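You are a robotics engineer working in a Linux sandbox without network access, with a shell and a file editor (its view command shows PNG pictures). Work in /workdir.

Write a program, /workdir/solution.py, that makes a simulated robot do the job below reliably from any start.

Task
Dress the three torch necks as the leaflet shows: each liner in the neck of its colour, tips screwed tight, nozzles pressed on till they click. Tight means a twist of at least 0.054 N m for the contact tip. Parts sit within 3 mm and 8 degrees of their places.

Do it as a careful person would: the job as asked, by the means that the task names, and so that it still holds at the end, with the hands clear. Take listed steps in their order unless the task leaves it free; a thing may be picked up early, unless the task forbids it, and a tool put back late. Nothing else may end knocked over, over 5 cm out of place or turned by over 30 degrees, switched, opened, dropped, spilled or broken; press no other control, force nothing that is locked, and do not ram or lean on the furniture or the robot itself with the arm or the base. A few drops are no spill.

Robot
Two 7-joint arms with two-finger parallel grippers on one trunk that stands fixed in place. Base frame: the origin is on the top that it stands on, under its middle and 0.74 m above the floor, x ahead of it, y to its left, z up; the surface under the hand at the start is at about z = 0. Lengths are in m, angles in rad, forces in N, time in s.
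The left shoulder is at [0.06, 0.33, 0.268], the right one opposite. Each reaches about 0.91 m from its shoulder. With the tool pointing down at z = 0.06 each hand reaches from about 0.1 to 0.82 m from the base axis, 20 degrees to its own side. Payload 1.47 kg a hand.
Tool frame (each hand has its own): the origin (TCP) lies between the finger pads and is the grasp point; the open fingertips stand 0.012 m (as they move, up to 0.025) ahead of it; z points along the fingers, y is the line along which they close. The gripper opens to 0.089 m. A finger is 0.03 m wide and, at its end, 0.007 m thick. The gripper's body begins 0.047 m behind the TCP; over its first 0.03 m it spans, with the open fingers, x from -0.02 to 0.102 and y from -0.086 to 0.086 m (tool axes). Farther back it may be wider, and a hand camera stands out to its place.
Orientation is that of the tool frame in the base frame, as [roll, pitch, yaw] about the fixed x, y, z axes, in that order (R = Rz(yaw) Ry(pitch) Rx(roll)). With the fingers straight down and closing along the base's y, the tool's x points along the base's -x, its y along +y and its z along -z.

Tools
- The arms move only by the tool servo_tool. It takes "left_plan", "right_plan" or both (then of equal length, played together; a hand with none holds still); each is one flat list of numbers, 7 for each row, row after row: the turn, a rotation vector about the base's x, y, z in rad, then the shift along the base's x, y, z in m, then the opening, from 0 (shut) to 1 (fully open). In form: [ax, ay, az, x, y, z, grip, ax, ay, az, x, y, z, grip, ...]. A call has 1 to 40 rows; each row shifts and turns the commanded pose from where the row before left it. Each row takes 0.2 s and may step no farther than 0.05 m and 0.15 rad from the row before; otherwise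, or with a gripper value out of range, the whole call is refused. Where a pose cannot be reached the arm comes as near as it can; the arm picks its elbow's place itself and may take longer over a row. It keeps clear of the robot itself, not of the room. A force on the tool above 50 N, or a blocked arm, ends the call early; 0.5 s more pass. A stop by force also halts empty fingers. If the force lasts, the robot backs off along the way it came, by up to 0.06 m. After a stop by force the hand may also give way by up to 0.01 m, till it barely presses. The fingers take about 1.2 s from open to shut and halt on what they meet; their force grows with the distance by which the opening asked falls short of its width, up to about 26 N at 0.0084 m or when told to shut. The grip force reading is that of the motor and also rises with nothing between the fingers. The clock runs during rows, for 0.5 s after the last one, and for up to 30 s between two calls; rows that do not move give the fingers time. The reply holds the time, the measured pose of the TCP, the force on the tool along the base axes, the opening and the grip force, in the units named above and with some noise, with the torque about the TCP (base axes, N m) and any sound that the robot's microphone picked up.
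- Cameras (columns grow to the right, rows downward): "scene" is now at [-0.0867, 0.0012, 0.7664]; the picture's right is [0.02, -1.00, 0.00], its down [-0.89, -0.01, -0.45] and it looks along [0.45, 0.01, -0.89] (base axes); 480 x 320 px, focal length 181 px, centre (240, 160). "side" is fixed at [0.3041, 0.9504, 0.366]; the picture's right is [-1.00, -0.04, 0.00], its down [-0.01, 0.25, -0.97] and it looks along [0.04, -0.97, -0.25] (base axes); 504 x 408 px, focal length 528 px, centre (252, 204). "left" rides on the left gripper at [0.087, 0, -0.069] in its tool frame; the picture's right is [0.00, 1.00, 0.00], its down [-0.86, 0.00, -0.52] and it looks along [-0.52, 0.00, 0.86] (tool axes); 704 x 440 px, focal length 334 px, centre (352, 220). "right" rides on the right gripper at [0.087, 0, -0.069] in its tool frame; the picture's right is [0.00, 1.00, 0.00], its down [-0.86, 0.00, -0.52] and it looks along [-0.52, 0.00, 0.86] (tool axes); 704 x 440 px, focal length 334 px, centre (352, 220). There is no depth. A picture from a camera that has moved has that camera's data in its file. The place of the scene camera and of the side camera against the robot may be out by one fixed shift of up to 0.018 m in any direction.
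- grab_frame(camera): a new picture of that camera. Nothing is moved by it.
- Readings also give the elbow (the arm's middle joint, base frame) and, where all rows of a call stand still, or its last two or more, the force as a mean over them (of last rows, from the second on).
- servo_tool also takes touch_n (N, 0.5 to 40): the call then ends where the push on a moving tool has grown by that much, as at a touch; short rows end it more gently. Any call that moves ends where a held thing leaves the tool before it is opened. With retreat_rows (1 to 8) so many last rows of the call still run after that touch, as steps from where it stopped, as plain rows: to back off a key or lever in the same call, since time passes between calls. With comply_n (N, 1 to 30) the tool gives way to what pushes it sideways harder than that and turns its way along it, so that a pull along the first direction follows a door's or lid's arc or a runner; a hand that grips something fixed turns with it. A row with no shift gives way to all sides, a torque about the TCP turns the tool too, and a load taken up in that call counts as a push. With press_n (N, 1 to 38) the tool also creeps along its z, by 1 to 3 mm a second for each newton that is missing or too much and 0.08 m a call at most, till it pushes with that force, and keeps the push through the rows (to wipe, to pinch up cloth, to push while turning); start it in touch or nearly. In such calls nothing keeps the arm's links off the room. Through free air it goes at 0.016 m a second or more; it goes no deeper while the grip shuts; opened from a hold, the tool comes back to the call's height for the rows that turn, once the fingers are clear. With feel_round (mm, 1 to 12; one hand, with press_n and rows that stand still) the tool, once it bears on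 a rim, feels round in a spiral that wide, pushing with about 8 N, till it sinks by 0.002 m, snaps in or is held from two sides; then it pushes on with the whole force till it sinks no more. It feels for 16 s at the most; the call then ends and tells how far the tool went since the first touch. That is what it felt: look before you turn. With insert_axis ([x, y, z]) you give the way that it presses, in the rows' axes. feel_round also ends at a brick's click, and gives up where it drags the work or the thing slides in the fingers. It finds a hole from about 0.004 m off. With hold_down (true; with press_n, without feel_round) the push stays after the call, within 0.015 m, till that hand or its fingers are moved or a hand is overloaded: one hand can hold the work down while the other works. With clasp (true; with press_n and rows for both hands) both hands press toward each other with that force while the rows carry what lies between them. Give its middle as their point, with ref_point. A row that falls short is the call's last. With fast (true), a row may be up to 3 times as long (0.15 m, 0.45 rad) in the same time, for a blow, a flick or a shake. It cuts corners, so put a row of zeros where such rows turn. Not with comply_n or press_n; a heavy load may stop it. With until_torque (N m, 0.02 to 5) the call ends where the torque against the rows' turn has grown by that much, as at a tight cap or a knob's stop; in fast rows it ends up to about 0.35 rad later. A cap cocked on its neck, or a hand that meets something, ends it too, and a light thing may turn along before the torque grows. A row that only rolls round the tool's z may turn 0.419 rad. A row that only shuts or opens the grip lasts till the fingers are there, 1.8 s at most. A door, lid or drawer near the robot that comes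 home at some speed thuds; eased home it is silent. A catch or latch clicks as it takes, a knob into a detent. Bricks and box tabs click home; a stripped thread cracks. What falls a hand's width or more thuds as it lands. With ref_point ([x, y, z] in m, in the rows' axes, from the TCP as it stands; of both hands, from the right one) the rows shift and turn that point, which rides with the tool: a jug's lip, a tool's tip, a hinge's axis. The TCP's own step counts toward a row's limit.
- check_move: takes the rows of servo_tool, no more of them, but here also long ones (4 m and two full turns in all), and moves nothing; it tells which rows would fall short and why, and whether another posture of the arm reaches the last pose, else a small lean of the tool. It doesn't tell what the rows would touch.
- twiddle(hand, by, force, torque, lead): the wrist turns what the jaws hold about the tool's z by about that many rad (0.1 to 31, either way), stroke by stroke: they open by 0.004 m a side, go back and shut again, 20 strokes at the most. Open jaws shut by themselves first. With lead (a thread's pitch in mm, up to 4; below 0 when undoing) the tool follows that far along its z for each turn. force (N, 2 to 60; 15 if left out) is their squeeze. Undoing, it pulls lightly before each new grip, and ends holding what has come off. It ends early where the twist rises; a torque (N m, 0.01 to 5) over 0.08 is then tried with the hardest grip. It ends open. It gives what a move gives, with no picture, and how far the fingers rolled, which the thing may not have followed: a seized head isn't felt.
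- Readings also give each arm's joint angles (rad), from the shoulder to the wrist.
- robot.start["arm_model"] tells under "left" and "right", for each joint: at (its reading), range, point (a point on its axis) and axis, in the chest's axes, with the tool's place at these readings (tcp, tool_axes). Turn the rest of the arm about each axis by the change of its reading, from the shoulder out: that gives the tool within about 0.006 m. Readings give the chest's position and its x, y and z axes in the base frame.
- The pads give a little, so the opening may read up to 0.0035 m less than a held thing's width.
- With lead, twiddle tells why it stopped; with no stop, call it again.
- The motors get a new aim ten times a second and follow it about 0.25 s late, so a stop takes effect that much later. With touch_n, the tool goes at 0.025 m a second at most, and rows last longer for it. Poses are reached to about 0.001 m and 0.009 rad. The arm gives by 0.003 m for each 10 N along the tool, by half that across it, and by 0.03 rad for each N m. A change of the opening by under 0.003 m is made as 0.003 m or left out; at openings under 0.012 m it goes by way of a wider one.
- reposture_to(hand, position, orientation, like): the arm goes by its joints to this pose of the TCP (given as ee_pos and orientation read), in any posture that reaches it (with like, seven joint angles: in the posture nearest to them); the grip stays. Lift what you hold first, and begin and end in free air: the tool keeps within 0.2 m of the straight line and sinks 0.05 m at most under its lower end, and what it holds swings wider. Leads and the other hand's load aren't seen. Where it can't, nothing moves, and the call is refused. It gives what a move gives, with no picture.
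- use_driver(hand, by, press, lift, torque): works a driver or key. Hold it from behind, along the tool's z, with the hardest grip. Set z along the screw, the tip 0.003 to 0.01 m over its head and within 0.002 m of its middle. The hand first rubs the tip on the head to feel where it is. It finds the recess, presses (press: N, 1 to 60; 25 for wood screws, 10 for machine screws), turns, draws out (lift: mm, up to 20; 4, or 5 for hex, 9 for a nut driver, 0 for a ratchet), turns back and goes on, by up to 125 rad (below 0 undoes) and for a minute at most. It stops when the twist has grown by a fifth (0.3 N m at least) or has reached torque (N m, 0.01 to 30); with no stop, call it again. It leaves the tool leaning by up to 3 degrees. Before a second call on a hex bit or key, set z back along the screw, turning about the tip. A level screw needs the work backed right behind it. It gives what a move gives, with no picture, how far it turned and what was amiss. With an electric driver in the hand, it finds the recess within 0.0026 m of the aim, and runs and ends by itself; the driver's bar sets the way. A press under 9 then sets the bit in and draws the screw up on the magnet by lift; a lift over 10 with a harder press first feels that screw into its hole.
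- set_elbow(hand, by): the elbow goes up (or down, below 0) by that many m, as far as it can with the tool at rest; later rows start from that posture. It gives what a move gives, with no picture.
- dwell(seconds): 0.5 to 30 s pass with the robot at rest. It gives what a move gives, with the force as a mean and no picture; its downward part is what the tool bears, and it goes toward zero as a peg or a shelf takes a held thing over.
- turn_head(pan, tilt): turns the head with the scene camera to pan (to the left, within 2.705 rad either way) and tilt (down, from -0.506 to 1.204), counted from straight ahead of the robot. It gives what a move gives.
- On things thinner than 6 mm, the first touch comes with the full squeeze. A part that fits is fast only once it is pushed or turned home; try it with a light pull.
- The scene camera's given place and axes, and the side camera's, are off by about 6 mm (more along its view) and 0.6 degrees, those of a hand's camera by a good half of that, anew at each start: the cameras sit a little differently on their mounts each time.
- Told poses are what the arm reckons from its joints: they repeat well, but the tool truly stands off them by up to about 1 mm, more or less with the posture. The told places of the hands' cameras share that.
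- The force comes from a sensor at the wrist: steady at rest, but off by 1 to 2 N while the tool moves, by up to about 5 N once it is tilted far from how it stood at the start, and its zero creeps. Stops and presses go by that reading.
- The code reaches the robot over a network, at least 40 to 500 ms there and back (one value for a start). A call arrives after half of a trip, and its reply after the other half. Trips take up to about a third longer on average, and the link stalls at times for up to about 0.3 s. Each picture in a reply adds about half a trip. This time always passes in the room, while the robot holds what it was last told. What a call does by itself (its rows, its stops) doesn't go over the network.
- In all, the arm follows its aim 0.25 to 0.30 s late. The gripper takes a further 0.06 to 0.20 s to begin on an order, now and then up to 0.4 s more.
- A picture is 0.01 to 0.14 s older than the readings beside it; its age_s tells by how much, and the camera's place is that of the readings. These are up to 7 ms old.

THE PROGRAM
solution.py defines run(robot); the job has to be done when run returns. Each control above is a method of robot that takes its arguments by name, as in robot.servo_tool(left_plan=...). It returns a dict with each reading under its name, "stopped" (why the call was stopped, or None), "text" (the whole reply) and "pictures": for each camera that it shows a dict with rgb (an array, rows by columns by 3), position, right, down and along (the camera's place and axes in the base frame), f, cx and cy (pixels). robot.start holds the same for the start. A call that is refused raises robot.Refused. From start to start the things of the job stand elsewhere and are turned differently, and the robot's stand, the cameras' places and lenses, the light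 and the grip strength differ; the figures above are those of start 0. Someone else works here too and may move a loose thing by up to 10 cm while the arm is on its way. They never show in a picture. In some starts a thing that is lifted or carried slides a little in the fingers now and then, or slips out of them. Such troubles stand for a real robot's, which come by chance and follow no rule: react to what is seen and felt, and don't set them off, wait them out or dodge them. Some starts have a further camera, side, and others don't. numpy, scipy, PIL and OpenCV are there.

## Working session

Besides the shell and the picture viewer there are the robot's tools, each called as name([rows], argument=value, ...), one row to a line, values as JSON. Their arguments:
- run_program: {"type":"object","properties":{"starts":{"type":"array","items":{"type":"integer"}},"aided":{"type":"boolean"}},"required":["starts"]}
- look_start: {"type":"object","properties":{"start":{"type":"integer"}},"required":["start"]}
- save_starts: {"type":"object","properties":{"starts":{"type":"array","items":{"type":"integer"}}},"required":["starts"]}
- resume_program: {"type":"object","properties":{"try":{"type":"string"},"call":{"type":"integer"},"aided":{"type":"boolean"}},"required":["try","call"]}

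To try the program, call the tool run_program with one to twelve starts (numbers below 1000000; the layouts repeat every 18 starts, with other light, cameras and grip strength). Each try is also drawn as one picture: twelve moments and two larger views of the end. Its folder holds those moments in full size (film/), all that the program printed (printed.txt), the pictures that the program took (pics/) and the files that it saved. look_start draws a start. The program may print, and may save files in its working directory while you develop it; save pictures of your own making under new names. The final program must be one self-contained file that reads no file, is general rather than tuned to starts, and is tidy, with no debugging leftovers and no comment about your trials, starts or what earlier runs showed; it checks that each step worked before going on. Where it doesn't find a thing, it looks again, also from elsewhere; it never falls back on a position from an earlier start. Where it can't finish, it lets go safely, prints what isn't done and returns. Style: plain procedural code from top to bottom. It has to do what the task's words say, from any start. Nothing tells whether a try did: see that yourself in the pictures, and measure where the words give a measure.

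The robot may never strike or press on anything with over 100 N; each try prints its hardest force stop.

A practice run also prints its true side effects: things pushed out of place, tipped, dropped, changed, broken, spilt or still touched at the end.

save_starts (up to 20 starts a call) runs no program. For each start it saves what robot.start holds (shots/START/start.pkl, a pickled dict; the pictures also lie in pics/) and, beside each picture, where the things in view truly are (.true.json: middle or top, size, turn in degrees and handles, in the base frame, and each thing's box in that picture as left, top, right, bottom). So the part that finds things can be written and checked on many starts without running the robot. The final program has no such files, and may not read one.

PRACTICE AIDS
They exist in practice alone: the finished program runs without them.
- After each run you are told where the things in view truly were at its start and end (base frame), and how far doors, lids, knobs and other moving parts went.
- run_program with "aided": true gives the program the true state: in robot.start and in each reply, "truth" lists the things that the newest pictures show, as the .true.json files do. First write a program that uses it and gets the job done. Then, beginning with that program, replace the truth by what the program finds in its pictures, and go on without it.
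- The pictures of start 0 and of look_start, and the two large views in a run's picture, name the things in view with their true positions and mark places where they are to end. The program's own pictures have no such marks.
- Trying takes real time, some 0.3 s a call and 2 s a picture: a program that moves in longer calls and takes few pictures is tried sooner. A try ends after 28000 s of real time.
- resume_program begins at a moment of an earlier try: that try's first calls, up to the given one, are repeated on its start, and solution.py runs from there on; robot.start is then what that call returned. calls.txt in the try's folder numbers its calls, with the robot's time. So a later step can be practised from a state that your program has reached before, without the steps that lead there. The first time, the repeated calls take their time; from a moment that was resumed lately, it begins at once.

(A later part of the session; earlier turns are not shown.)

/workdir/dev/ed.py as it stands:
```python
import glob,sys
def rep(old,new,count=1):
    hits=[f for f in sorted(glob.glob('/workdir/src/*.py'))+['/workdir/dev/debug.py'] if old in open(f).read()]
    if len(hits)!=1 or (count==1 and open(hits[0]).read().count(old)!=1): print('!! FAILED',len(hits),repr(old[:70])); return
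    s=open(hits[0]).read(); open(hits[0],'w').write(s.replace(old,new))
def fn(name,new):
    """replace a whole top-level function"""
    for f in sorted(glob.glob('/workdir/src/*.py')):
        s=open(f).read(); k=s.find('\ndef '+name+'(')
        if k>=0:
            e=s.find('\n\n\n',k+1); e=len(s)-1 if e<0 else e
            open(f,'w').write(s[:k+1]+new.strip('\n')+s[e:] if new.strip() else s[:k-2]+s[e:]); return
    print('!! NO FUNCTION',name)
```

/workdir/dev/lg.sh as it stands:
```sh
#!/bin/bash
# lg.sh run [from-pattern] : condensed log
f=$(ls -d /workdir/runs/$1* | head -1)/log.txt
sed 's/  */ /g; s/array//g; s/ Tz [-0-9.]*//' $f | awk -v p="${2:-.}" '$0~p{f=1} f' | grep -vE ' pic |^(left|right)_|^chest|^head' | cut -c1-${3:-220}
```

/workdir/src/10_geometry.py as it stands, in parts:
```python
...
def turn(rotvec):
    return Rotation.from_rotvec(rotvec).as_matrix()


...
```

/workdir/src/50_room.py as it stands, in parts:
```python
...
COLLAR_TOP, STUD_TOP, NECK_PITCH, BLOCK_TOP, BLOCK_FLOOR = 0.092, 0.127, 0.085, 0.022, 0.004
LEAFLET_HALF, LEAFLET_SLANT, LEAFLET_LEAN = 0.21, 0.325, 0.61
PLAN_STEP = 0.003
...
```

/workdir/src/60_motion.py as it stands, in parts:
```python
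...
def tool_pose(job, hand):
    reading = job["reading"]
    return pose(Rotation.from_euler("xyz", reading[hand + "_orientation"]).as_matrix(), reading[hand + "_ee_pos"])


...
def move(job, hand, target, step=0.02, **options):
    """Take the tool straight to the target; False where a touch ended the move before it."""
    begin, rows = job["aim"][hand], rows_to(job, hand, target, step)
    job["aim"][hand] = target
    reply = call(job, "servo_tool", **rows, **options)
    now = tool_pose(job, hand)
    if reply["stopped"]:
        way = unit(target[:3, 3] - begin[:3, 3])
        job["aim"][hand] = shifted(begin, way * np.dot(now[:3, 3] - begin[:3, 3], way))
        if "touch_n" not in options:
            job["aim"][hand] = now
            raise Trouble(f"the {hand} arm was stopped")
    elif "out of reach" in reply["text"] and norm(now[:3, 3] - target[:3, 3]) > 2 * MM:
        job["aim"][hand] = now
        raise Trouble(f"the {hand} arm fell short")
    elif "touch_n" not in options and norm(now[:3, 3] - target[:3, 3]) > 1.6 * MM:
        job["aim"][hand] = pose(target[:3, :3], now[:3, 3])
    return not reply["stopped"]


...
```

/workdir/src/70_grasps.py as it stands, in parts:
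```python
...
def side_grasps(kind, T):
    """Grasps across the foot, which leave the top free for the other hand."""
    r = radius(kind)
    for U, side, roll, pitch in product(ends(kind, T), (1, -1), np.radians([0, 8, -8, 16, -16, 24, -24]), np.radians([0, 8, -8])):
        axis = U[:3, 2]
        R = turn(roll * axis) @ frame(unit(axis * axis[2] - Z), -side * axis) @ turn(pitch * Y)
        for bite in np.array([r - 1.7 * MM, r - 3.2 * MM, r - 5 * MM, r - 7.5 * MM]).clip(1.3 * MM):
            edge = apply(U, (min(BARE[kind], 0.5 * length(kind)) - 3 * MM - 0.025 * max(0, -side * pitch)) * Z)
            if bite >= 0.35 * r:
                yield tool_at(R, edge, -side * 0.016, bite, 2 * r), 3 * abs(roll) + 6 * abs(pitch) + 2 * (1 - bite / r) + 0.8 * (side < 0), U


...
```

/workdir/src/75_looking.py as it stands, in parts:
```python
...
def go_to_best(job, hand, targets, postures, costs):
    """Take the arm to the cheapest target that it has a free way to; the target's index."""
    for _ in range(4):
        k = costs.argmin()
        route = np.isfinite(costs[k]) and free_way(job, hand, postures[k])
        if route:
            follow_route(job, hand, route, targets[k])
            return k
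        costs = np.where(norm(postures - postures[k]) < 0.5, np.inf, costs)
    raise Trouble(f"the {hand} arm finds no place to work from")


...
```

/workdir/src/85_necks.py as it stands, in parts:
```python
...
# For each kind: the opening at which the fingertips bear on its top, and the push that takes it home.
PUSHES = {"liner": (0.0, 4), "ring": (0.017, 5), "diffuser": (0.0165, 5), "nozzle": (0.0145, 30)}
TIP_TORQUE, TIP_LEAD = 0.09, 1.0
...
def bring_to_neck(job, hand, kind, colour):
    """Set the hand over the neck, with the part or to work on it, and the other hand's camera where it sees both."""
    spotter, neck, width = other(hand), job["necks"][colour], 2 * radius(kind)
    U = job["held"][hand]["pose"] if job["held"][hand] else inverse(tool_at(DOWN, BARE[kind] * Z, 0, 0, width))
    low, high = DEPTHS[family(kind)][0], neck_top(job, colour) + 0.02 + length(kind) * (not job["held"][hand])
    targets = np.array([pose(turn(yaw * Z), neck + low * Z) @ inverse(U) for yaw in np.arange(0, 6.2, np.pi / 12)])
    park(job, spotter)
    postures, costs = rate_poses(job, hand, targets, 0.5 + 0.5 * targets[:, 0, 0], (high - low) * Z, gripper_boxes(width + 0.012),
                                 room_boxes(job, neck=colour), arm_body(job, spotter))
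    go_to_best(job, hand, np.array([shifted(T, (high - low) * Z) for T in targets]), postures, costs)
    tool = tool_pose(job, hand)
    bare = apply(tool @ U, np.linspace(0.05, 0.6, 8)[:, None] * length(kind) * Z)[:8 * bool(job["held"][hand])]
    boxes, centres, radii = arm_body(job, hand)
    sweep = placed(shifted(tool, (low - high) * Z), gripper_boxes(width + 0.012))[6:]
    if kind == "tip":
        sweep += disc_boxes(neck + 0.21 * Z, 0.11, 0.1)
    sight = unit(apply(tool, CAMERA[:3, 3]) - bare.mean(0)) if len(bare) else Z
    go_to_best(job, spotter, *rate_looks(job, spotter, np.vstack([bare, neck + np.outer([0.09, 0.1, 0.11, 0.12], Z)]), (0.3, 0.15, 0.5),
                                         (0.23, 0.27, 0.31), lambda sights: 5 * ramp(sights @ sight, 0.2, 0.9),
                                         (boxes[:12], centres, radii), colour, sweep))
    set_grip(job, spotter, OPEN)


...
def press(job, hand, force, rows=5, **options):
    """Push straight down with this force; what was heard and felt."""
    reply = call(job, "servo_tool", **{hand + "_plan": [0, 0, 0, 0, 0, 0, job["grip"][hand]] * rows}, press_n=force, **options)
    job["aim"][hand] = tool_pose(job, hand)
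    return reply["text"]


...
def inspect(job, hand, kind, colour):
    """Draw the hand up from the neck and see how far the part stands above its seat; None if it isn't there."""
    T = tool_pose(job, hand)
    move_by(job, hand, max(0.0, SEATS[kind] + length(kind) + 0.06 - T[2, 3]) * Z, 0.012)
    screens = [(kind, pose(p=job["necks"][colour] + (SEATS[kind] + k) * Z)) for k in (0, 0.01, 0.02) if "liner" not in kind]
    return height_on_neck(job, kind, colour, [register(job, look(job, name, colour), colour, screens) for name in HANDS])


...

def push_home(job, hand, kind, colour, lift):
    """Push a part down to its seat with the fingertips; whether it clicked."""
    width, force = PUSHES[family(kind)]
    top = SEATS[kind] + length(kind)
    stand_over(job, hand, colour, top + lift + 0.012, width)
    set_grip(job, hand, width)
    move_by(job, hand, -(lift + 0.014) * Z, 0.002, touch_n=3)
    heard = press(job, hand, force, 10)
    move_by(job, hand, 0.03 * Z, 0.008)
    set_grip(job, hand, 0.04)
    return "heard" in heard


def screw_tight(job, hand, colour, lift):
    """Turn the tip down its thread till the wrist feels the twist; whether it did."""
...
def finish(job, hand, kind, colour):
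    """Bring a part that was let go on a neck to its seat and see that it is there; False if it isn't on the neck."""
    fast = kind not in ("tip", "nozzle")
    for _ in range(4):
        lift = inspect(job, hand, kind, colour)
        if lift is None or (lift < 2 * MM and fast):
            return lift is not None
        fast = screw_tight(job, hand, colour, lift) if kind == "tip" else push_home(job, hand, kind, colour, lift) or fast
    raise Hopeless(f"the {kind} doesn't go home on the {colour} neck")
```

```bash
cd /workdir && cat > /tmp/e.py <<'E'
exec(open('/workdir/dev/ed.py').read())
rep('0.21, 0.325, 0.61','0.21, 0.306, 0.524')
rep('''    now = tool_pose(job, hand)
    if reply["stopped"]:
        way''','''    now = tool_pose(job, hand)
    if "left the tool" in (reply["stopped"] or "") and not job["held"][hand]:
        job["aim"][hand] = now
        return move(job, hand, target, step, **options)
    if reply["stopped"]:
        way''')
rep('''        axis = U[:3, 2]
        R = turn(roll * axis)''','''        if side < 0 and pitch < 0.1 * (kind == "nozzle"):
            continue
        axis = U[:3, 2]
        R = turn(roll * axis)''')
rep('"nozzle": (0.0145, 30)}','"nozzle": (0.0145, 25)}')
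rep('''def push_home(job, hand, kind, colour, lift):
    """Push a part down to its seat with the fingertips; whether it clicked."""''','''def push_home(job, hand, kind, colour, lift, harder):
    """Push a part down to its seat with the fingertips; whether it clicked."""''')
rep('heard = press(job, hand, force, 10)','heard = press(job, hand, force * (1.4 if harder else 1), 10)')
rep('''    for _ in range(4):
        lift = inspect(job, hand, kind, colour)''','''    for attempt in range(4):
        lift = inspect(job, hand, kind, colour)''')
rep('''        fast = screw_tight(job, hand, colour, lift) if kind == "tip" else push_home(job, hand, kind, colour, lift) or fast''','''        if kind == "tip":
            fast = screw_tight(job, hand, colour, lift)
        else:
            fast = push_home(job, hand, kind, colour, lift, attempt > 0) or fast or attempt > 0''')
E
python3 /tmp/e.py; for s in 4 6; do dev/lg.sh 014_start$s . 230 | grep -B9 -A6 "missed the" | cut -c1-200; echo; done; grep -h "fingers rolled" runs/014*/log.txt | sed 's/.*\[.fingers/fingers/' | cut -c1-100; grep -h "press_n': 30" runs/014*/log.txt | sed 's/  */ /g' | cut -d' ' -f9- | cut -c1-130
```

```text
 462 repos r 971.7 [276.9 151. 139.5] F [-0.8, -0.5, -1.7] w 0.0277 e [-0. -0.2 -0.5] [-1. 1. -1.] 
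 463 repos r 974.1 [259.8 181.6 139.9] F [-0.6, -0.4, -1.5] w 0.0277 e [ 0.3 -0.1 -0.1] [-1. 4. -4.] 
 464 repos r 975.4 [260. 182.1 81.4] F [-0.3, -0.5, -1.7] w 0.0277 e [ 0.5 0.4 -0.1] [-1. 4. -5.] 
 part tip [274.5 180.7 18.6] yaw 0 rise 1.00 seen 0.54 fit 0.93 | truth d=[ -4.5 0.3 -12.6] tilt 91 yaw 179.0 z [0.0, 0.013]
 plan tip [274. 181.] ('shift', 'right', 6.7, 'tilt 0')
 466 servo r 982.8 [263.2 181.4 83.6] F [-0.6, 0.0, -1.6] w 0.0277 e [-0.3 0.6 0.1] [-1. 4. 1.] 
 468 servo r 985.9 [264. 180.5 38.3] F [-0.6, -0.1, -1.4] w 0.0277 {'touch_n': 5} e [ 0.5 -0.3 -0.2] [-2. 4. 1.] 
 469 servo r 987.4 [264. 180.6 38.6] F [-0.5, -0.2, -1.2] w 0.0 e [ 0.5 -0.2 0.1] [-2. 2. 1.] 
 470 servo r 989.1 [264. 180.6 38.5] F [-0.6, -0.1, -1.5] w 0.0267 e [ 0.5 -0.2 0. ] [-2. 2. 1.] 
!!! the fingers missed the tip; trying again
make_safe
 471 servo r 991.6 [263.1 180.9 78.6] F [-0.5, -0.1, -1.4] w 0.0267 {'touch_n': 15} e [-1. 0.2 0.1] [ 1. -0. 1.] 
pick tip
 472 repos r 993.8 [263.1 180.2 139.9] F [-0.6, -0.3, -1.3] w 0.0267 e [ 0.2 -0.1 -0.1] [ 2. -0. -1.] 
 473 repos r 996.2 [293.3 110. 195.3] F [-0.6, -0.5, -1.7] w 0.0267 e [ 0.4 -0.1 0.1] [ 3. -1. -2.] 
 474 servo r 998.3 [293.3 110.4 195.2] F [-0.5, -0.4, -1.5] w 0.0888 e [0.4 0.3 0. ] [ 1. -1. -0.] 

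 402 repos l 702.6 [ 255.2 -256.9 181.7] F [0.0, -0.1, 0.7] w 0.0208 e [-0.3 -0.1 -0.1] [ 3. 2. -2.] 
 403 repos l 704.4 [ 213. -360.9 83.6] F [-0.5, -0.1, 0.3] w 0.0208 e [ 0.7 -0.2 -0.4] [ 1. -3. -2.] 
 part tip [ 220.4 -373.7 6.6] yaw -16 rise 0.00 seen 0.72 fit 0.94 | truth d=[ 1.6 -0.3 -0.6] tilt 91 yaw -16.0 z [0.0, 0.013]
 part ring [ 142.1 -400.6 11.5] yaw 158 rise 0.00 seen 0.38 fit 0.16 | truth d=[147.9 215.6 86.5] tilt 0 yaw -73.0 z [0.092, 0.104]
 plan tip [ 220. -374.] ('pass', 'left', 6.9, 'tilt 11')
 405 servo l 706.4 [ 211.3 -362.1 75.2] F [0.1, -0.4, 1.0] w 0.0208 e [ 0. -0.8 1. ] [-4. -3. 2.] 
 407 servo l 708.8 [ 203.2 -366.4 30.2] F [-0.2, -0.6, 0.9] w 0.0208 {'touch_n': 5} e [-0.4 -0.8 0.2] [-2. -4. 2.] 
 408 servo l 710.0 [ 203.3 -366.3 30. ] F [0.0, -0.4, 0.6] w 0.0 e [-0.3 -0.7 -0. ] [-2. -4. 2.] 
 409 servo l 711.3 [ 203.4 -365.4 30. ] F [-0.4, -0.2, 0.7] w 0.0208 e [-0.2 0.2 -0. ] [-2. -4. 2.] 
!!! the fingers missed the tip; trying again
make_safe
 410 servo l 713.7 [ 203.5 -366.3 69.5] F [0.0, 0.1, 0.1] w 0.0208 {'touch_n': 15} e [ 0.1 -0.9 -0.5] [0. 0. 0.] 
pick tip
 411 repos l 716.9 [ 271.8 -321.5 195.8] F [0.2, -0.5, 0.6] w 0.0208 e [ 0. -0.3 0.6] [ 1. -1. 2.] 
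 412 servo l 718.6 [ 272. -321.5 195.3] F [0.1, -0.1, 0.5] w 0.0888 e [ 0.2 -0.3 0.1] [ 1. -1. 2.] 
 part ring [ 142.1 -400.6 11.5] yaw 158 rise 0.00 seen 0.31 fit 0.25 | truth d=[147.9 215.6 86.5] tilt 0 yaw -73.0 z [0.092, 0.104]

fingers rolled: 16.581', 'strokes: 6']
fingers rolled: 2.461', 'strokes: 3', 'stopped: the twist at the wrist rose to the torque asked for'
fingers rolled: 16.581', 'strokes: 6']
fingers rolled: 1.955', 'strokes: 3', 'stopped: the twist at the wrist rose to the torque asked for'
fingers rolled: 19.234', 'strokes: 8', 'stopped: the twist at the wrist rose to the torque asked for
fingers rolled: 19.234', 'strokes: 8', 'stopped: the twist at the wrist rose to the torque asked for
fingers rolled: 18.675', 'strokes: 8', 'stopped: the twist at the wrist rose to the torque asked for
fingers rolled: 16.581', 'strokes: 6']
fingers rolled: 2.566', 'strokes: 3', 'stopped: the twist at the wrist rose to the torque asked for'
fingers rolled: 18.727', 'strokes: 8', 'stopped: the twist at the wrist rose to the torque asked for
fingers rolled: 16.406', 'strokes: 6']
fingers rolled: 2.286', 'strokes: 3', 'stopped: the twist at the wrist rose to the torque asked for'
fingers rolled: 16.406', 'strokes: 6']
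fingers rolled: 2.304', 'strokes: 3', 'stopped: the twist at the wrist rose to the torque asked for'
fingers rolled: 18.727', 'strokes: 8', 'stopped: the twist at the wrist rose to the torque asked for
fingers rolled: 18.396', 'strokes: 8', 'stopped: the twist at the wrist rose to the torque asked for
fingers rolled: 16.581', 'strokes: 6']
fingers rolled: 1.885', 'strokes: 3', 'stopped: the twist at the wrist rose to the torque asked for'
fingers rolled: 18.937', 'strokes: 8', 'stopped: the twist at the wrist rose to the torque asked for
fingers rolled: 18.797', 'strokes: 8', 'stopped: the twist at the wrist rose to the torque asked for
fingers rolled: 18.658', 'strokes: 9', 'stopped: the twist at the wrist rose to the torque asked for
F [-5.0, -9.2, 29.8] Tz 0.02 w 0.0163 {'press_n': 30} e [ 1.9 2.6 -6.2] [ 2. -8. -1.] ['heard: snap']
183.5] F [-4.1, 8.1, 30.3] Tz 0.03 w 0.0156 {'press_n': 30} e [ 1.8 -2.7 -6.9] [-8. -5. 0.] ['heard: snap']
183. ] F [-3.9, -9.2, 31.8] Tz 0.0 w 0.0125 {'press_n': 30} e [ 3.6 1.8 -5.8] [ 1. -19. 3.] ['heard: snap']
182.9] F [-3.5, 8.5, 29.9] Tz 0.04 w 0.016 {'press_n': 30} e [ 0.9 -2.6 -0.5] [-7. -9. 4.] 
182.9] F [-3.4, 8.8, 30.1] Tz 0.04 w 0.0163 {'press_n': 30} e [ 1. -2.7 1.7] [6. 7. 0.] 
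183. ] F [-4.1, 8.9, 30.2] Tz 0.05 w 0.0163 {'press_n': 30} e [ 0.1 -2.9 1.9] [-2. -0. 0.] 
182.8] F [-3.2, 8.2, 28.6] Tz 0.07 w 0.016 {'press_n': 30} e [ 0.6 -2.7 -0.4] [-0. -5. -5.] 
F [-4.8, -8.8, 29.1] Tz -0.03 w 0.0164 {'press_n': 30} e [ 0.9 2.8 -7.9] [ 3. -2. -2.] ['heard: snap']
F [-0.5, 0.8, 21.4] Tz 0.05 w 0.0156 {'press_n': 30} e [ 2.6 5.2 -9.7] [16. -1. 2.] ['heard: snap']
] F [-4.5, -9.2, 29.9] Tz 0.0 w 0.0165 {'press_n': 30} e [ 1.9 2.7 -5.1] [ 5. -5. 0.] ['heard: snap']
F [-4.7, 8.9, 30.9] Tz 0.03 w 0.0165 {'press_n': 30} e [ 1.3 -1.9 -7.5] [1. 2. 2.] ['heard: snap']
F [-7.3, -9.0, 30.4] Tz -0.03 w 0.0165 {'press_n': 30} e [ 2. 2.3 -5.8] [-4. -4. -1.] ['heard: snap']
F [-3.0, 7.6, 29.4] Tz -0.02 w 0.0157 {'press_n': 30} e [ 2.2 -2.4 -5.9] [ 3. -7. 0.] ['heard: snap']
F [-8.0, 6.3, 31.0] Tz 0.04 w 0.0161 {'press_n': 30} e [ 2.2 -1.8 -7.3] [2. 0. 2.] ['heard: snap']
```

```bash
cd /workdir; ls; wc -l src/*.py; cat dev/build.sh; cat dev/debug.py; cat dev/lg.sh
```

```text
__pycache__
dev
pics
runs
shots
solution.py
src
start0
v
  139 src/10_geometry.py
  134 src/20_arms.py
   96 src/30_shapes.py
  155 src/40_vision.py
   60 src/45_colours.py
  107 src/50_room.py
  146 src/55_parts.py
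  307 src/60_motion.py
   90 src/70_grasps.py
  204 src/75_looking.py
  239 src/80_handling.py
  182 src/85_necks.py
   88 src/90_job.py
 1947 total
#!/bin/bash
# build.sh [debug [RUN CALL [experiment.py]]]
cd /workdir; cat src/*.py > solution.py
[ "$1" = debug ] && cat dev/debug.py >> solution.py
if [ -n "$2" ]; then python3 - "$2" "$3" >> solution.py <<'P'
import sys,pickle,base64,zlib,glob
d=glob.glob(f'/workdir/runs/{sys.argv[1]}*')[0]; f=open(d+'/dump.pkl','rb'); n=int(sys.argv[2]); job=None
while True:
    try: e=pickle.load(f)
    except EOFError: break
    if e[0] in('dress','mark') and e[1]==n: job=e[2][0]
assert job is not None
print('import base64,zlib\n_JOB=_pk.loads(zlib.decompress(base64.b64decode(%r)))'%base64.b64encode(zlib.compress(pickle.dumps(job))))
print(f'''_S['n']={n}
def begin(robot):
    _JOB['robot']=robot; _S['job']=_JOB; return _JOB
def survey(job): pass
''')
P
fi
[ -n "$4" ] && cat "$4" >> solution.py
python3 -c "compile(open('/workdir/solution.py').read(),'s','exec')"


# ================================================================ dev only
import pickle as _pk, time as _tm, traceback as _tb
np.set_printoptions(suppress=True,linewidth=220)
_LOG=open('log.txt','w'); _S={'n':0,'truth':[],'k':0}
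_T0=_tm.time()
def log(*a): print(*a,file=_LOG,flush=True)
def _mm(v,d=1): return (np.asarray(v)*1000).round(d)
def _kind(n): return n.replace(' wire','') if 'liner' in n else n.split()[-1]
def _near(kind,p):
    T=[t for t in _S['truth'] if _kind(t['name'])==kind]
    if not T: return ''
    t=min(T,key=lambda t:norm(np.array(t['centre'])-p)); return f"| truth d={_mm(np.array(t['centre'])-p)} tilt {t['tilt']} yaw {t['yaw']} z {t['foot_top_z']}"
def _state(job): return {k:v for k,v in job.items() if k!='robot' and k!='reading'}|{'reading':{k:v for k,v in job['reading'].items() if k!='pictures'}}
def _err(h,r):
    if 'job' not in _S: return ''
    T=tool_pose({'reading':r},h); A=_S['job']['aim'][h]
    return 'e %s %s'%(_mm(T[:3,3]-A[:3,3]),_mm(rotvec(T[:3,:3]@A[:3,:3].T),0))
class _Robot:
    def __init__(s,r): s._r=r; s.start=r.start; s.Refused=r.Refused
    def __getattr__(s,name):
        def f(**kw):
            _S['n']+=1
            try: r=getattr(s._r,name)(**kw)
            except s._r.Refused as e: log(' ',_S['n'],name,'REFUSED',e); raise
            if 'truth' in r: _S['truth']=r['truth']
            if name=='grab_frame': _S['pic']=r['pictures'][kw['camera']]; log(' ',_S['n'],'pic',kw['camera']); return r
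            if name=='check_move':
                if 'fall short' in r['text']: log('  check',r['text'][:300])
                return r
            h=kw.get('hand') or ('left' if 'left_plan' in kw else 'right' if 'right_plan' in kw else _S.get('h','left')); _S['h']=h
            extra=[l[:110].replace(': the force on the tool changed by as much as was asked; the commanded pose is now the measured one',' touch').replace(': the force on the tool changed by as much as was asked; the commanded pose is now',' touch') for l in r['text'].split('\n') if l and not l.startswith(('left_','right_','clock','chest','head','left joints','right joints','hardest press','stops so far'))]
            opt={k:v for k,v in kw.items() if k in('touch_n','press_n','feel_round','torque','until_torque')}
            log(' ',_S['n'],name[:5],h[0],r['clock'],_mm(r[h+'_ee_pos']),'F',r[h+'_ft_force'],'Tz',r[h+'_ft_torque'][2],'w',r[h+'_grip_width'],opt or '',_err(h,r),
                np.round(r[h+'_joint angles'],2) if any('reach' in e or 'block' in e for e in extra) or (name=='reposture_to' and np.abs(np.array(kw['like'])-r[h+'_joint angles']).max()>.15) else '',extra or '')
            return r
        return f
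def _wrap(name,after=None,before=None):
    f=globals()[name]
    def g(*a,**k):
        t=_tm.process_time()
        if before: before(*a,**k)
        else: log(name,*[x for x in a if isinstance(x,(str,float))])
        r=f(*a,**k)
        if after: after(r,*a,**k)
        return r
    globals()[name]=g
def _dump(tag,*things):
    def slim(x):
        if isinstance(x,dict) and 'rgb' in x: return {k:v for k,v in x.items() if k in('tool','camera','width','f','centre','hand','boxes','balls','tint','n')}
        if isinstance(x,dict) and 'robot' in x: return _state(x)
        if isinstance(x,list): return [slim(y) for y in x]
        return x
    with open('dump.pkl','ab') as f: _pk.dump((tag,_S['n'],[slim(x) for x in things],_S['truth']),f)
_nop=lambda *a,**k:None
_wrap('snap',lambda r,*a:r.update(n=_S['n']),_nop)
for _n in('pick','pass_over','put_down','bring_to_neck','set_on','finish','push_home','screw_tight','make_safe','examine'): _wrap(_n)
def _b(job,kind,colour): log('=====',kind,colour,'after call',_S['n'],'cpu',round(_tm.process_time()),'wall',round(_tm.time()-_T0)); _S['k']=0; _dump('dress',job,kind,colour)
_wrap('dress',None,_b); _wrap('begin',lambda r,*a:_S.update(job=r),_nop)
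def _a(r,job):
    log('necks',{c:_mm(p[:2]) for c,p in job['necks'].items()})
    for p in sorted(job['parts'],key=lambda p:p['kind']): log('   part',p['kind'],_mm(middle(p['kind'],p['pose']),0),p['pose'][:3,2].round(2),round(p['fit'],2))
_wrap('survey',_a)
def _a(r,job,view):
    if view['n']>40:
        for p in job['parts']:
            c=middle(p['kind'],p['pose'])
            if p['seen'] and (norm(c-eye(view))<.19 or p['fit']<SURE): log('   part',p['kind'],_mm(c),'yaw %.0f rise %.2f'%(np.degrees(np.arctan2(p['pose'][1,2],p['pose'][0,2])),p['pose'][2,2]),'seen %.2f fit %.2f'%(p['seen'],p['fit']),_near(p['kind'],c))
_wrap('update_parts',_a,lambda job,view:_dump('update',job,view))
_wrap('plan_grasp',lambda g,job,part,**k:log('   plan',part['kind'],_mm(middle(part['kind'],part['pose'])[:2],0),g and (g['use'],g['hand'],round(float(g['cost']),1),'tilt %.0f'%np.degrees(np.arccos(-g['tool'][2,2])))),_nop)
def _a(r,job,hand,views):
    H=job['held'][hand]; T=shifted(tool_pose(job,hand),job['bias'].get(hand,0))@H['pose']; c=middle(H['kind'],T)
    log('   gauge fit %.2f'%r,'in tool',_mm(H['pose'][:3,3]),H['pose'][:3,2].round(3),'moved',_mm(H['pose'][:3,3]-_S['was'][:3,3]),'foot',_mm(T[:3,3]),T[:3,2].round(3),'bias',{h[0]:_mm(b) for h,b in job['bias'].items()},_near(H['kind'],c))
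def _b(job,hand,views): _S['was']=job['held'][hand]['pose']; _dump('gauge',job,hand,views)
_wrap('gauge',_a,_b)
_wrap('lower',lambda r,job,hand,*d:log('   lowered to',_mm(foot_of(job,hand)),_near(job['held'][hand]['kind'],foot_of(job,hand))),_nop)
_wrap('height_on_neck',lambda r,job,kind,colour,views:log('   lift',r and _mm(r),_near(kind,job['necks'][colour]+(SEATS[kind]+length(kind)/2)*Z)),lambda job,kind,colour,views:_dump('height',job,kind,colour,views))
_wrap('free_fit',lambda r,views,kind,T:log('   free fit %.2f'%r[1],_mm(middle(kind,r[0])),r[0][:3,2].round(2),_near(kind,middle(kind,r[0]))),lambda views,kind,T:_dump('free',views,kind,T))
_print=print
def print(*a,**k):
    _print(*a,**k)
    if 'file' not in k:
        log('!!!',*a); _S['k']+=1
        if _S['k']>6 or isinstance(a[0],Hopeless): raise _Abort
class _Abort(BaseException): pass
_run=run
def run(robot):
    try: _run(_Robot(robot))
    except _Abort: pass
    except Exception: log(_tb.format_exc()); raise
    finally: log('cpu',round(_tm.process_time()),'wall',round(_tm.time()-_T0))
#!/bin/bash
# lg.sh run [from-pattern] : condensed log
f=$(ls -d /workdir/runs/$1* | head -1)/log.txt
sed 's/  */ /g; s/array//g; s/ Tz [-0-9.]*//' $f | awk -v p="${2:-.}" '$0~p{f=1} f' | grep -vE ' pic |^(left|right)_|^chest|^head' | cut -c1-${3:-220}
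```

```bash
cd /workdir; cat src/10_geometry.py src/20_arms.py src/30_shapes.py
```

```text
from itertools import product

import cv2
import numpy as np
from scipy.spatial.transform import Rotation

MM = 0.001
X, Y, Z = np.eye(3)
DOWN = np.diag([-1.0, 1.0, -1.0])
HANDS = ("left", "right")
OPEN = 0.0888


# ---------------------------------------------------------------- geometry

def unit(v):
    v = np.asarray(v, float)
    return v / (np.linalg.norm(v, axis=-1, keepdims=True) + 1e-12)


def norm(v):
    return np.linalg.norm(v, axis=-1)


def turn(rotvec):
    return Rotation.from_rotvec(rotvec).as_matrix()


def rotvec(R):
    return Rotation.from_matrix(R).as_rotvec()


def pose(R=np.eye(3), p=(0, 0, 0)):
    T = np.eye(4)
    T[:3, :3] = R
    T[:3, 3] = p
    return T


def inverse(T):
    return pose(T[:3, :3].T, -T[:3, :3].T @ T[:3, 3])


def apply(T, points):
    return np.asarray(points) @ T[:3, :3].T + T[:3, 3]


def shifted(T, shift):
    return pose(T[:3, :3], T[:3, 3] + shift)


def frame(axis, hint=(0.6, 0.48, 0.64)):
    """Axes with z along `axis` and x as near to `hint` as can be."""
    z = unit(axis)
    y = unit(np.cross(z, hint))
    return np.stack([np.cross(y, z), y, z], axis=-1)


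def ramp(values, zero, one):
    return np.clip((values - zero) / (one - zero), 0, 1)


def grid(*axes):
    return np.stack(np.meshgrid(*axes, indexing="ij"), axis=-1)


def heading(angle):
    return np.stack([np.cos(angle), np.sin(angle), 0.0 * angle], axis=-1)


def swing(a, b):
    """The shortest rotation that takes direction a to direction b."""
    axis = np.cross(a, b)
    return turn(unit(axis) * np.arctan2(norm(axis), np.dot(a, b)))


def box(T, low, high):
    """A box between two corners given in the axes of T: its pose and its half sizes."""
    low, high = np.array(low, float), np.array(high, float)
    return T @ pose(p=(low + high) / 2), np.abs(high - low) / 2


def stack(boxes):
    return np.array([b[0] for b in boxes]), np.array([b[1] for b in boxes])


def point_gaps(points, boxes):
    """Distance of each point from each box."""
    poses, halves = stack(boxes)
    local = np.einsum("...mi,mij->...mj", points[..., None, :] - poses[:, :3, 3], poses[:, :3, :3])
    outside = np.abs(local) - halves
    return norm(np.maximum(outside, 0)) + np.minimum(outside.max(-1), 0)


def box_gaps(frames, carried, boxes):
    """Least gap between the boxes and the boxes carried square in each of the frames (separating axes)."""
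    own_poses, own_halves = stack(carried)
    gaps = np.full(len(frames), 1.0)
    own = frames[:, :3, :3].transpose(0, 2, 1)
    reach = (norm(own_poses[:, :3, 3]) + norm(own_halves)).max()
    distances = point_gaps(frames[:, :3, 3], boxes)
    for (T, half), distance in zip(boxes, distances.T):
        near = distance < reach + 0.04
        a, b = own[near], T[:3, :3].T
        crossed = unit(np.cross(a[:, :, None], b[None, None]).reshape(-1, 9, 3))
        axes = np.concatenate([a, np.broadcast_to(b, a.shape), crossed], axis=1)
        local = axes @ a.transpose(0, 2, 1)
        apart = np.abs(axes @ (frames[near, :3, 3] - T[:3, 3])[..., None] + local @ own_poses[:, :3, 3].T)
        apart -= np.abs(local) @ own_halves.T + (np.abs(axes @ b.T) @ half)[..., None]
        apart[norm(axes) < 0.5] = -1
        gaps[near] = np.minimum(gaps[near], apart.max(1).min(1))
    return gaps


def box_hits(origin, directions, T, half):
    """How far the rays run till they meet the box; infinite where they miss."""
    start = apply(inverse(T), origin)
    along = directions @ T[:3, :3] + 1e-12
    a, b = (-half - start) / along, (half - start) / along
    enter, leave = np.minimum(a, b).max(-1), np.maximum(a, b).min(-1)
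    return np.where((enter < leave) & (enter > 0), enter, np.inf)


def ball_hits(origin, directions, centre, size):
    along = directions @ (centre - origin)
    depth = size ** 2 - norm(centre - origin) ** 2 + along ** 2
    return np.where((depth > 0) & (along > size), along - np.sqrt(np.abs(depth)), np.inf)


def climb(score, starts, spread, rounds=5, count=80):
    """The best row found by trying rows ever closer around the best ones so far, and its score."""
    random = np.random.default_rng(len(starts))
    rows = np.array(starts, float)
    for level in range(rounds):
        leaders = rows[np.argsort(-score(rows))[:max(1, 6 - 2 * level)]]
        tries = leaders[np.arange(count) % len(leaders)]
        rows = np.vstack([leaders, tries + random.normal(size=tries.shape) * spread * 0.6 ** level])
    scores = score(rows)
    return rows[scores.argmax()], scores.max()


# ---------------------------------------------------------------- the arms

def arm_model(start, hand):
    """Joint axes of one arm at its start posture, and balls that cover its links.

    Its "guard" is the same arm as the robot sees it when it keeps the other arm away: wider at the shoulder.
    """
    model = start["arm_model"][hand]
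    chest = pose(np.array(start["chest axes"]).T, start["chest position"])
    points = apply(chest, model["point"])
    axes = unit(np.array(model["axis"]) @ chest[:3, :3].T)
    tool = chest @ pose(turn(rotvec(np.array(model["tool_axes"]).T)), model["tcp"])
    shoulder, upper, elbow, wrist, flange = points[[1, 2, 3, 5, 6]]
    forearm = axes[4] * np.dot(elbow - wrist, axes[4])
    balls = [(0, shoulder * [1, 1, k], 0.066) for k in (0.1, 0.3, 0.5, 0.7)]
    balls += [(1, shoulder + k * axes[1], 0.063) for k in (-0.045, 0, 0.045)]
    balls += [(2, shoulder + k * (upper - shoulder), 0.062) for k in (0.3, 0.55, 0.8)]
    balls += [(3, elbow + k * axes[3], 0.055) for k in (-0.04, 0.04)]
    balls += [(4, wrist + k * forearm, 0.055) for k in (0.9, 0.7, 0.5)]
    balls += [(5, wrist + 0.25 * forearm, 0.06), (5, wrist, 0.065)]
    balls += [(6, flange - k * tool[:3, 2], 0.046) for k in (0.0, 0.05, 0.1)]
    wider = [(2, shoulder + k * (upper - shoulder) + side * axes[1], 0.061)
             for k, side in product((0, 0.18, 0.36), (-0.08, 0.08))]
    wider += [(3, upper + 0.1 * (shoulder - upper) + side * axes[3], 0.068) for side in (-0.035, 0.035)]
    arm = {"points": points, "axes": axes, "at": np.array(model["at"]), "range": np.array(model["range"]),
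           "tool": tool, "side": np.sign(axes[0, 2])}
    arm, guard = (arm | dict(zip(("links", "centres", "radii"), map(np.array, zip(*cover))))
                  for cover in (balls, balls + wider))
    return arm | {"guard": guard}


def link_motions(arm, joints):
    """For each posture, how the base and the seven links have moved since the start."""
    angles = np.atleast_2d(joints) - arm["at"]
    motions = np.tile(np.eye(4), (len(angles), 8, 1, 1))
    for i, (point, axis) in enumerate(zip(arm["points"], arm["axes"])):
        K = np.cross(np.eye(3), axis)
        a = angles[:, i, None, None]
        step = motions[:, i + 1]
        step[:, :3, :3] += np.sin(a) * K + (1 - np.cos(a)) * (K @ K)
        step[:, :3, 3] = point - step[:, :3, :3] @ point
        motions[:, i + 1] = motions[:, i] @ step
    return motions


def tool_poses(arm, joints):
    return link_motions(arm, joints)[:, 7] @ arm["tool"]


def arm_balls(arm, joints):
    motions = link_motions(arm, joints)[:, arm["links"]]
    return np.einsum("nkij,kj->nki", motions[..., :3, :3], arm["centres"]) + motions[..., :3, 3]


def solve_joints(arm, targets, seeds, rounds=25):
    """Postures near the seeds that reach the targets, with the upper arm's twist kept; and which ones do."""
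    joints = np.array(seeds, float)
    for _ in range(rounds):
        motions = link_motions(arm, joints)
        tool = motions[:, 7] @ arm["tool"]
        error = np.hstack([targets[:, :3, 3] - tool[:, :3, 3],
                           0.2 * rotvec(targets[:, :3, :3] @ tool[:, :3, :3].transpose(0, 2, 1))])
        axes = np.einsum("nkij,kj->nki", motions[:, :7, :3, :3], arm["axes"])
        points = np.einsum("nkij,kj->nki", motions[:, :7, :3, :3], arm["points"]) + motions[:, :7, :3, 3]
        J = np.concatenate([np.cross(axes, tool[:, None, :3, 3] - points), 0.2 * axes], axis=2)
        J[:, 2] = 0
        normal = J.transpose(0, 2, 1) @ J + 1e-4 * np.eye(6)
        step = (J @ np.linalg.solve(normal, error[..., None]))[..., 0]
        joints += step / np.maximum(1, np.abs(step).max(1, keepdims=True) / 0.5)
    joints[:, 0::2] = (joints[:, 0::2] + np.pi) % (2 * np.pi) - np.pi
    return joints, norm(error) < 0.5 * MM


def elbow_up_seeds(arm, targets, twist, wrist=0):
    """Rough elbow-up postures for the targets; `wrist` is 1 or -1 to turn it over, which reaches closer to the base."""
    reach = targets[:, :3, 3] - 0.247 * targets[:, :3, 2] - arm["points"][1]
    bearing = np.arctan2(reach[:, 1], reach[:, 0])
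    seeds = np.tile([0, 0, twist, 1.9, 2.6 * wrist, -0.4 if wrist else 1.2, 0], (len(targets), 1)).astype(float)
    seeds[:, 0] = arm["side"] * bearing
    seeds[:, 1] = 2.6 * (norm(reach[:, :2]) - 0.42)
    seeds[:, 3] = 1.9 - 2.5 * (norm(reach[:, :2]) - 0.4)
    tool = tool_poses(arm, seeds)
    across = np.einsum("nji,nj->ni", tool[:, :3, :3], targets[:, :3, 0])
    seeds[:, 6] = np.sign(arm["axes"][6] @ arm["tool"][:3, 2]) * np.arctan2(across[:, 1], across[:, 0])
    return seeds


def joint_margin(arm, joints):
    return np.minimum(joints - arm["range"][:, 0], arm["range"][:, 1] - joints).min(-1)


def finger_end(width):
    """How far the fingertips stand ahead of the TCP at this opening."""
    return np.sqrt(0.055 ** 2 - (0.035465 - (OPEN - min(width, OPEN)) / 2) ** 2) - 0.0299


def finger_boxes(width):
    """The two fingers with their ribs, in the tool frame."""
    boxes = []
    for side in (1, -1):
        tip = pose(p=(0, side * width / 2, finger_end(width)))
        boxes.append(box(tip, [-16 * MM, 0, 0], np.array([16, side * 7, -42]) * MM))
        boxes.append(box(tip, np.array([-8, side * 7, -12]) * MM, np.array([8, side * 14, -42]) * MM))
    return boxes


def gripper_boxes(width):
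    """Fingers, links, body and camera, in the tool frame."""
    end, half = finger_end(width) / MM, width / MM / 2
    links = 55 + 0.72 * half
    corners = [([-17, -half - 24, end - 42], [17, half + 24, end - 54]),
               ([-19, -half - 36, end - 54], [19, half + 36, end - 70]),
               ([-18, -links, end - 66], [18, links, -102]),
               ([-28, -55, -55], [28, 55, -90]), ([-40, -55, -90], [40, 55, -155]),
               ([68, -17, -60], [105, 17, -102]), ([30, -8, -80], [85, 8, -132]), ([-59, -22, -78], [-30, 22, -120])]
    return finger_boxes(width) + [box(np.eye(4), np.array(a) * MM, np.array(b) * MM) for a, b in corners]


def disc_boxes(centre, radius, height):
    """Four boxes that together cover an upright cylinder."""
    corner = np.array([radius, 0.42 * radius, 0])
    return [box(pose(turn(k * np.pi / 4 * Z), centre), -corner, corner + height * Z) for k in range(4)]


def stand_boxes(arms):
    """The camera mast and the flanges that the arms stand on."""
    boxes = disc_boxes(np.zeros(3), 0.05, 0.055)
    boxes.append(box(np.eye(4), [-0.09, -0.04, 0.05], [0.06, 0.045, 0.105]))
    boxes.append(box(pose(turn(-0.12 * Y)), [-0.03, -0.025, 0.1], [0.025, 0.025, 0.85]))
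    for arm in arms.values():
        boxes += disc_boxes(arm["points"][0] * [1, 1, 0], 0.068, 0.01)
    return boxes


# ---------------------------------------------------------------- shapes of the parts

# Outer profile from foot to top as (height, radius), and the bores at the foot and at the top, in mm.
LINER = ([(0, 2.5), (50, 2.5)], (0, 0))
SHAPES = {
    "blue liner": LINER, "red liner": LINER, "yellow liner": LINER,
    "ring": ([(0, 11.5), (12, 11.5)], (7.3, 7.3)),
    "diffuser": ([(0, 10), (14, 10)], (7.3, 7.3)),
    "tip": ([(0, 6.6), (14, 6.6), (14, 6), (25.4, 6), (37.2, 3.6)], (4.5, 0)),
    "nozzle": ([(0, 12.8), (12, 12.8), (12, 12), (32, 12), (54, 9.3)], (0, 7.6)),
    "collar": ([(77, 11.2), (92, 11.2)], (0, 0)),
    "stem": ([(92, 6.85), (117, 6.85), (118.5, 5.65), (118.5, 4.25), (127, 4.0)], (0, 0)),
}
# The height of each part's foot when it is home, and how much of its length the fingers leave bare to put it there.
SEATS = {"blue liner": 0.092, "red liner": 0.092, "yellow liner": 0.092,
         "ring": 0.092, "diffuser": 0.104, "tip": 0.118, "nozzle": 0.104}
BARE = {"blue liner": 0.034, "red liner": 0.034, "yellow liner": 0.034,
        "ring": 0.003, "diffuser": 0.004, "tip": 0.016, "nozzle": 0.027}


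def profile(kind):
    return np.array(SHAPES[kind][0], float) * MM


def length(kind):
    return profile(kind)[-1, 0]


def radius(kind):
    return profile(kind)[:, 1].max()


def middle(kind, T):
    return apply(T, length(kind) / 2 * Z)


def part_box(kind, T, margin=0.0):
    r = radius(kind) + margin
    return box(T, [-r, -r, profile(kind)[0, 0] - margin], [r, r, length(kind) + margin])


def flipped(kind, T):
    """The same room taken up, end for end."""
    return T @ pose(turn(np.pi * X), length(kind) * Z)


def inside_solid(kind, points, eyes):
    """Whether the way from each point to its eye leads through the solid; all in the solid's axes."""
    heights, radii = profile(kind).T
    rays = eyes[:, None] - points
    nearest = -(points[..., :2] * rays[..., :2]).sum(-1) / ((rays[..., :2] ** 2).sum(-1) + 1e-12)
    steps = np.concatenate([np.maximum(nearest, 2e-4)[..., None], (heights - points[..., 2:]) / (rays[..., 2:] + 1e-12)], axis=-1)
    probes = points[..., None, :] + steps[..., None] * rays[..., None, :]
    wall = np.interp(probes[..., 2], heights + np.linspace(-1e-6, 1e-6, len(heights)), radii, left=0, right=0)
    off_axis = norm(probes[..., :2])
    through_bore = (off_axis[..., 1:] < (min(SHAPES[kind][1]) + 0.1) * MM).all(-1)
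    return ((steps > 1e-4) & (steps < 1) & (off_axis < wall - 0.2 * MM)).any(-1) & ~through_bore


def contour(kind, eyes, spacing):
    """Points on the edges that a round solid shows to each eye, their directions, which are seen, which bound it."""
    corners = profile(kind)
    bearing, distance = np.arctan2(eyes[:, 1], eyes[:, 0])[:, None], norm(eyes[:, :2])[:, None] + 1e-9
    points, tangents, seen, bounding = [], [], [], []

    def add(angles, r, h, tangent, visible, outer):
        c, s = np.cos(angles), np.sin(angles)
        points.append(np.stack([r * c, r * s, h + 0 * c], -1))
        tangents.append(np.stack([tangent[0] * c - tangent[1] * s, tangent[0] * s + tangent[1] * c, tangent[2] + 0 * c], -1))
        seen.append(np.broadcast_to(visible, c.shape))
        bounding.append(np.broadcast_to(outer, c.shape))

    for low, high in zip(corners, corners[1:]):
        count = int((high[0] - low[0]) / spacing)
        if count:
            h, r = (low + (np.arange(count)[:, None] + 0.5) / count * (high - low)).T
            slope = (high[1] - low[1]) / (high[0] - low[0])
            cosine = (r + (eyes[:, 2:] - h) * slope) / distance
            for side in (1, -1):
                add(bearing + side * np.arccos(np.clip(cosine, -1, 1)), r, h, (slope, 0, 1), np.abs(cosine) < 1, True)
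    faces = unit(np.diff(np.vstack([corners[0] * [1, 0], corners, corners[-1] * [1, 0]]), axis=0))
    for (h, r), below, above in zip(corners, faces, faces[1:]):
        if below[1] * above[0] - below[0] * above[1] > 0.4:
            angles = bearing + np.linspace(0, 2 * np.pi, max(8, int(6.28 * r / spacing)), endpoint=False)
            facing = [face[0] * (distance * np.cos(angles - bearing) - r) - face[1] * (eyes[:, 2:] - h) > 0
                      for face in (below, above)]
            add(angles, r, h, (0, 1, 0), facing[0] | facing[1], facing[0] != facing[1])
    for bore, h, side in zip(np.array(SHAPES[kind][1]) * MM, corners[[0, -1], 0], (-1, 1)):
        if bore:
            angles = bearing + np.linspace(0, 2 * np.pi, max(8, int(4 * bore / spacing)), endpoint=False)
            rise = side * (eyes[:, 2:] - h)
            through = 2 * min(SHAPES[kind][1]) * MM * np.cos(angles - bearing) * rise > 1.1 * length(kind) * distance
            add(angles, bore, h, (0, 1, 0), (rise > 0.3 * distance) | ((rise < 0) & through), False)
    return tuple(np.concatenate(column, axis=1) for column in (points, tangents, seen, bounding))
```

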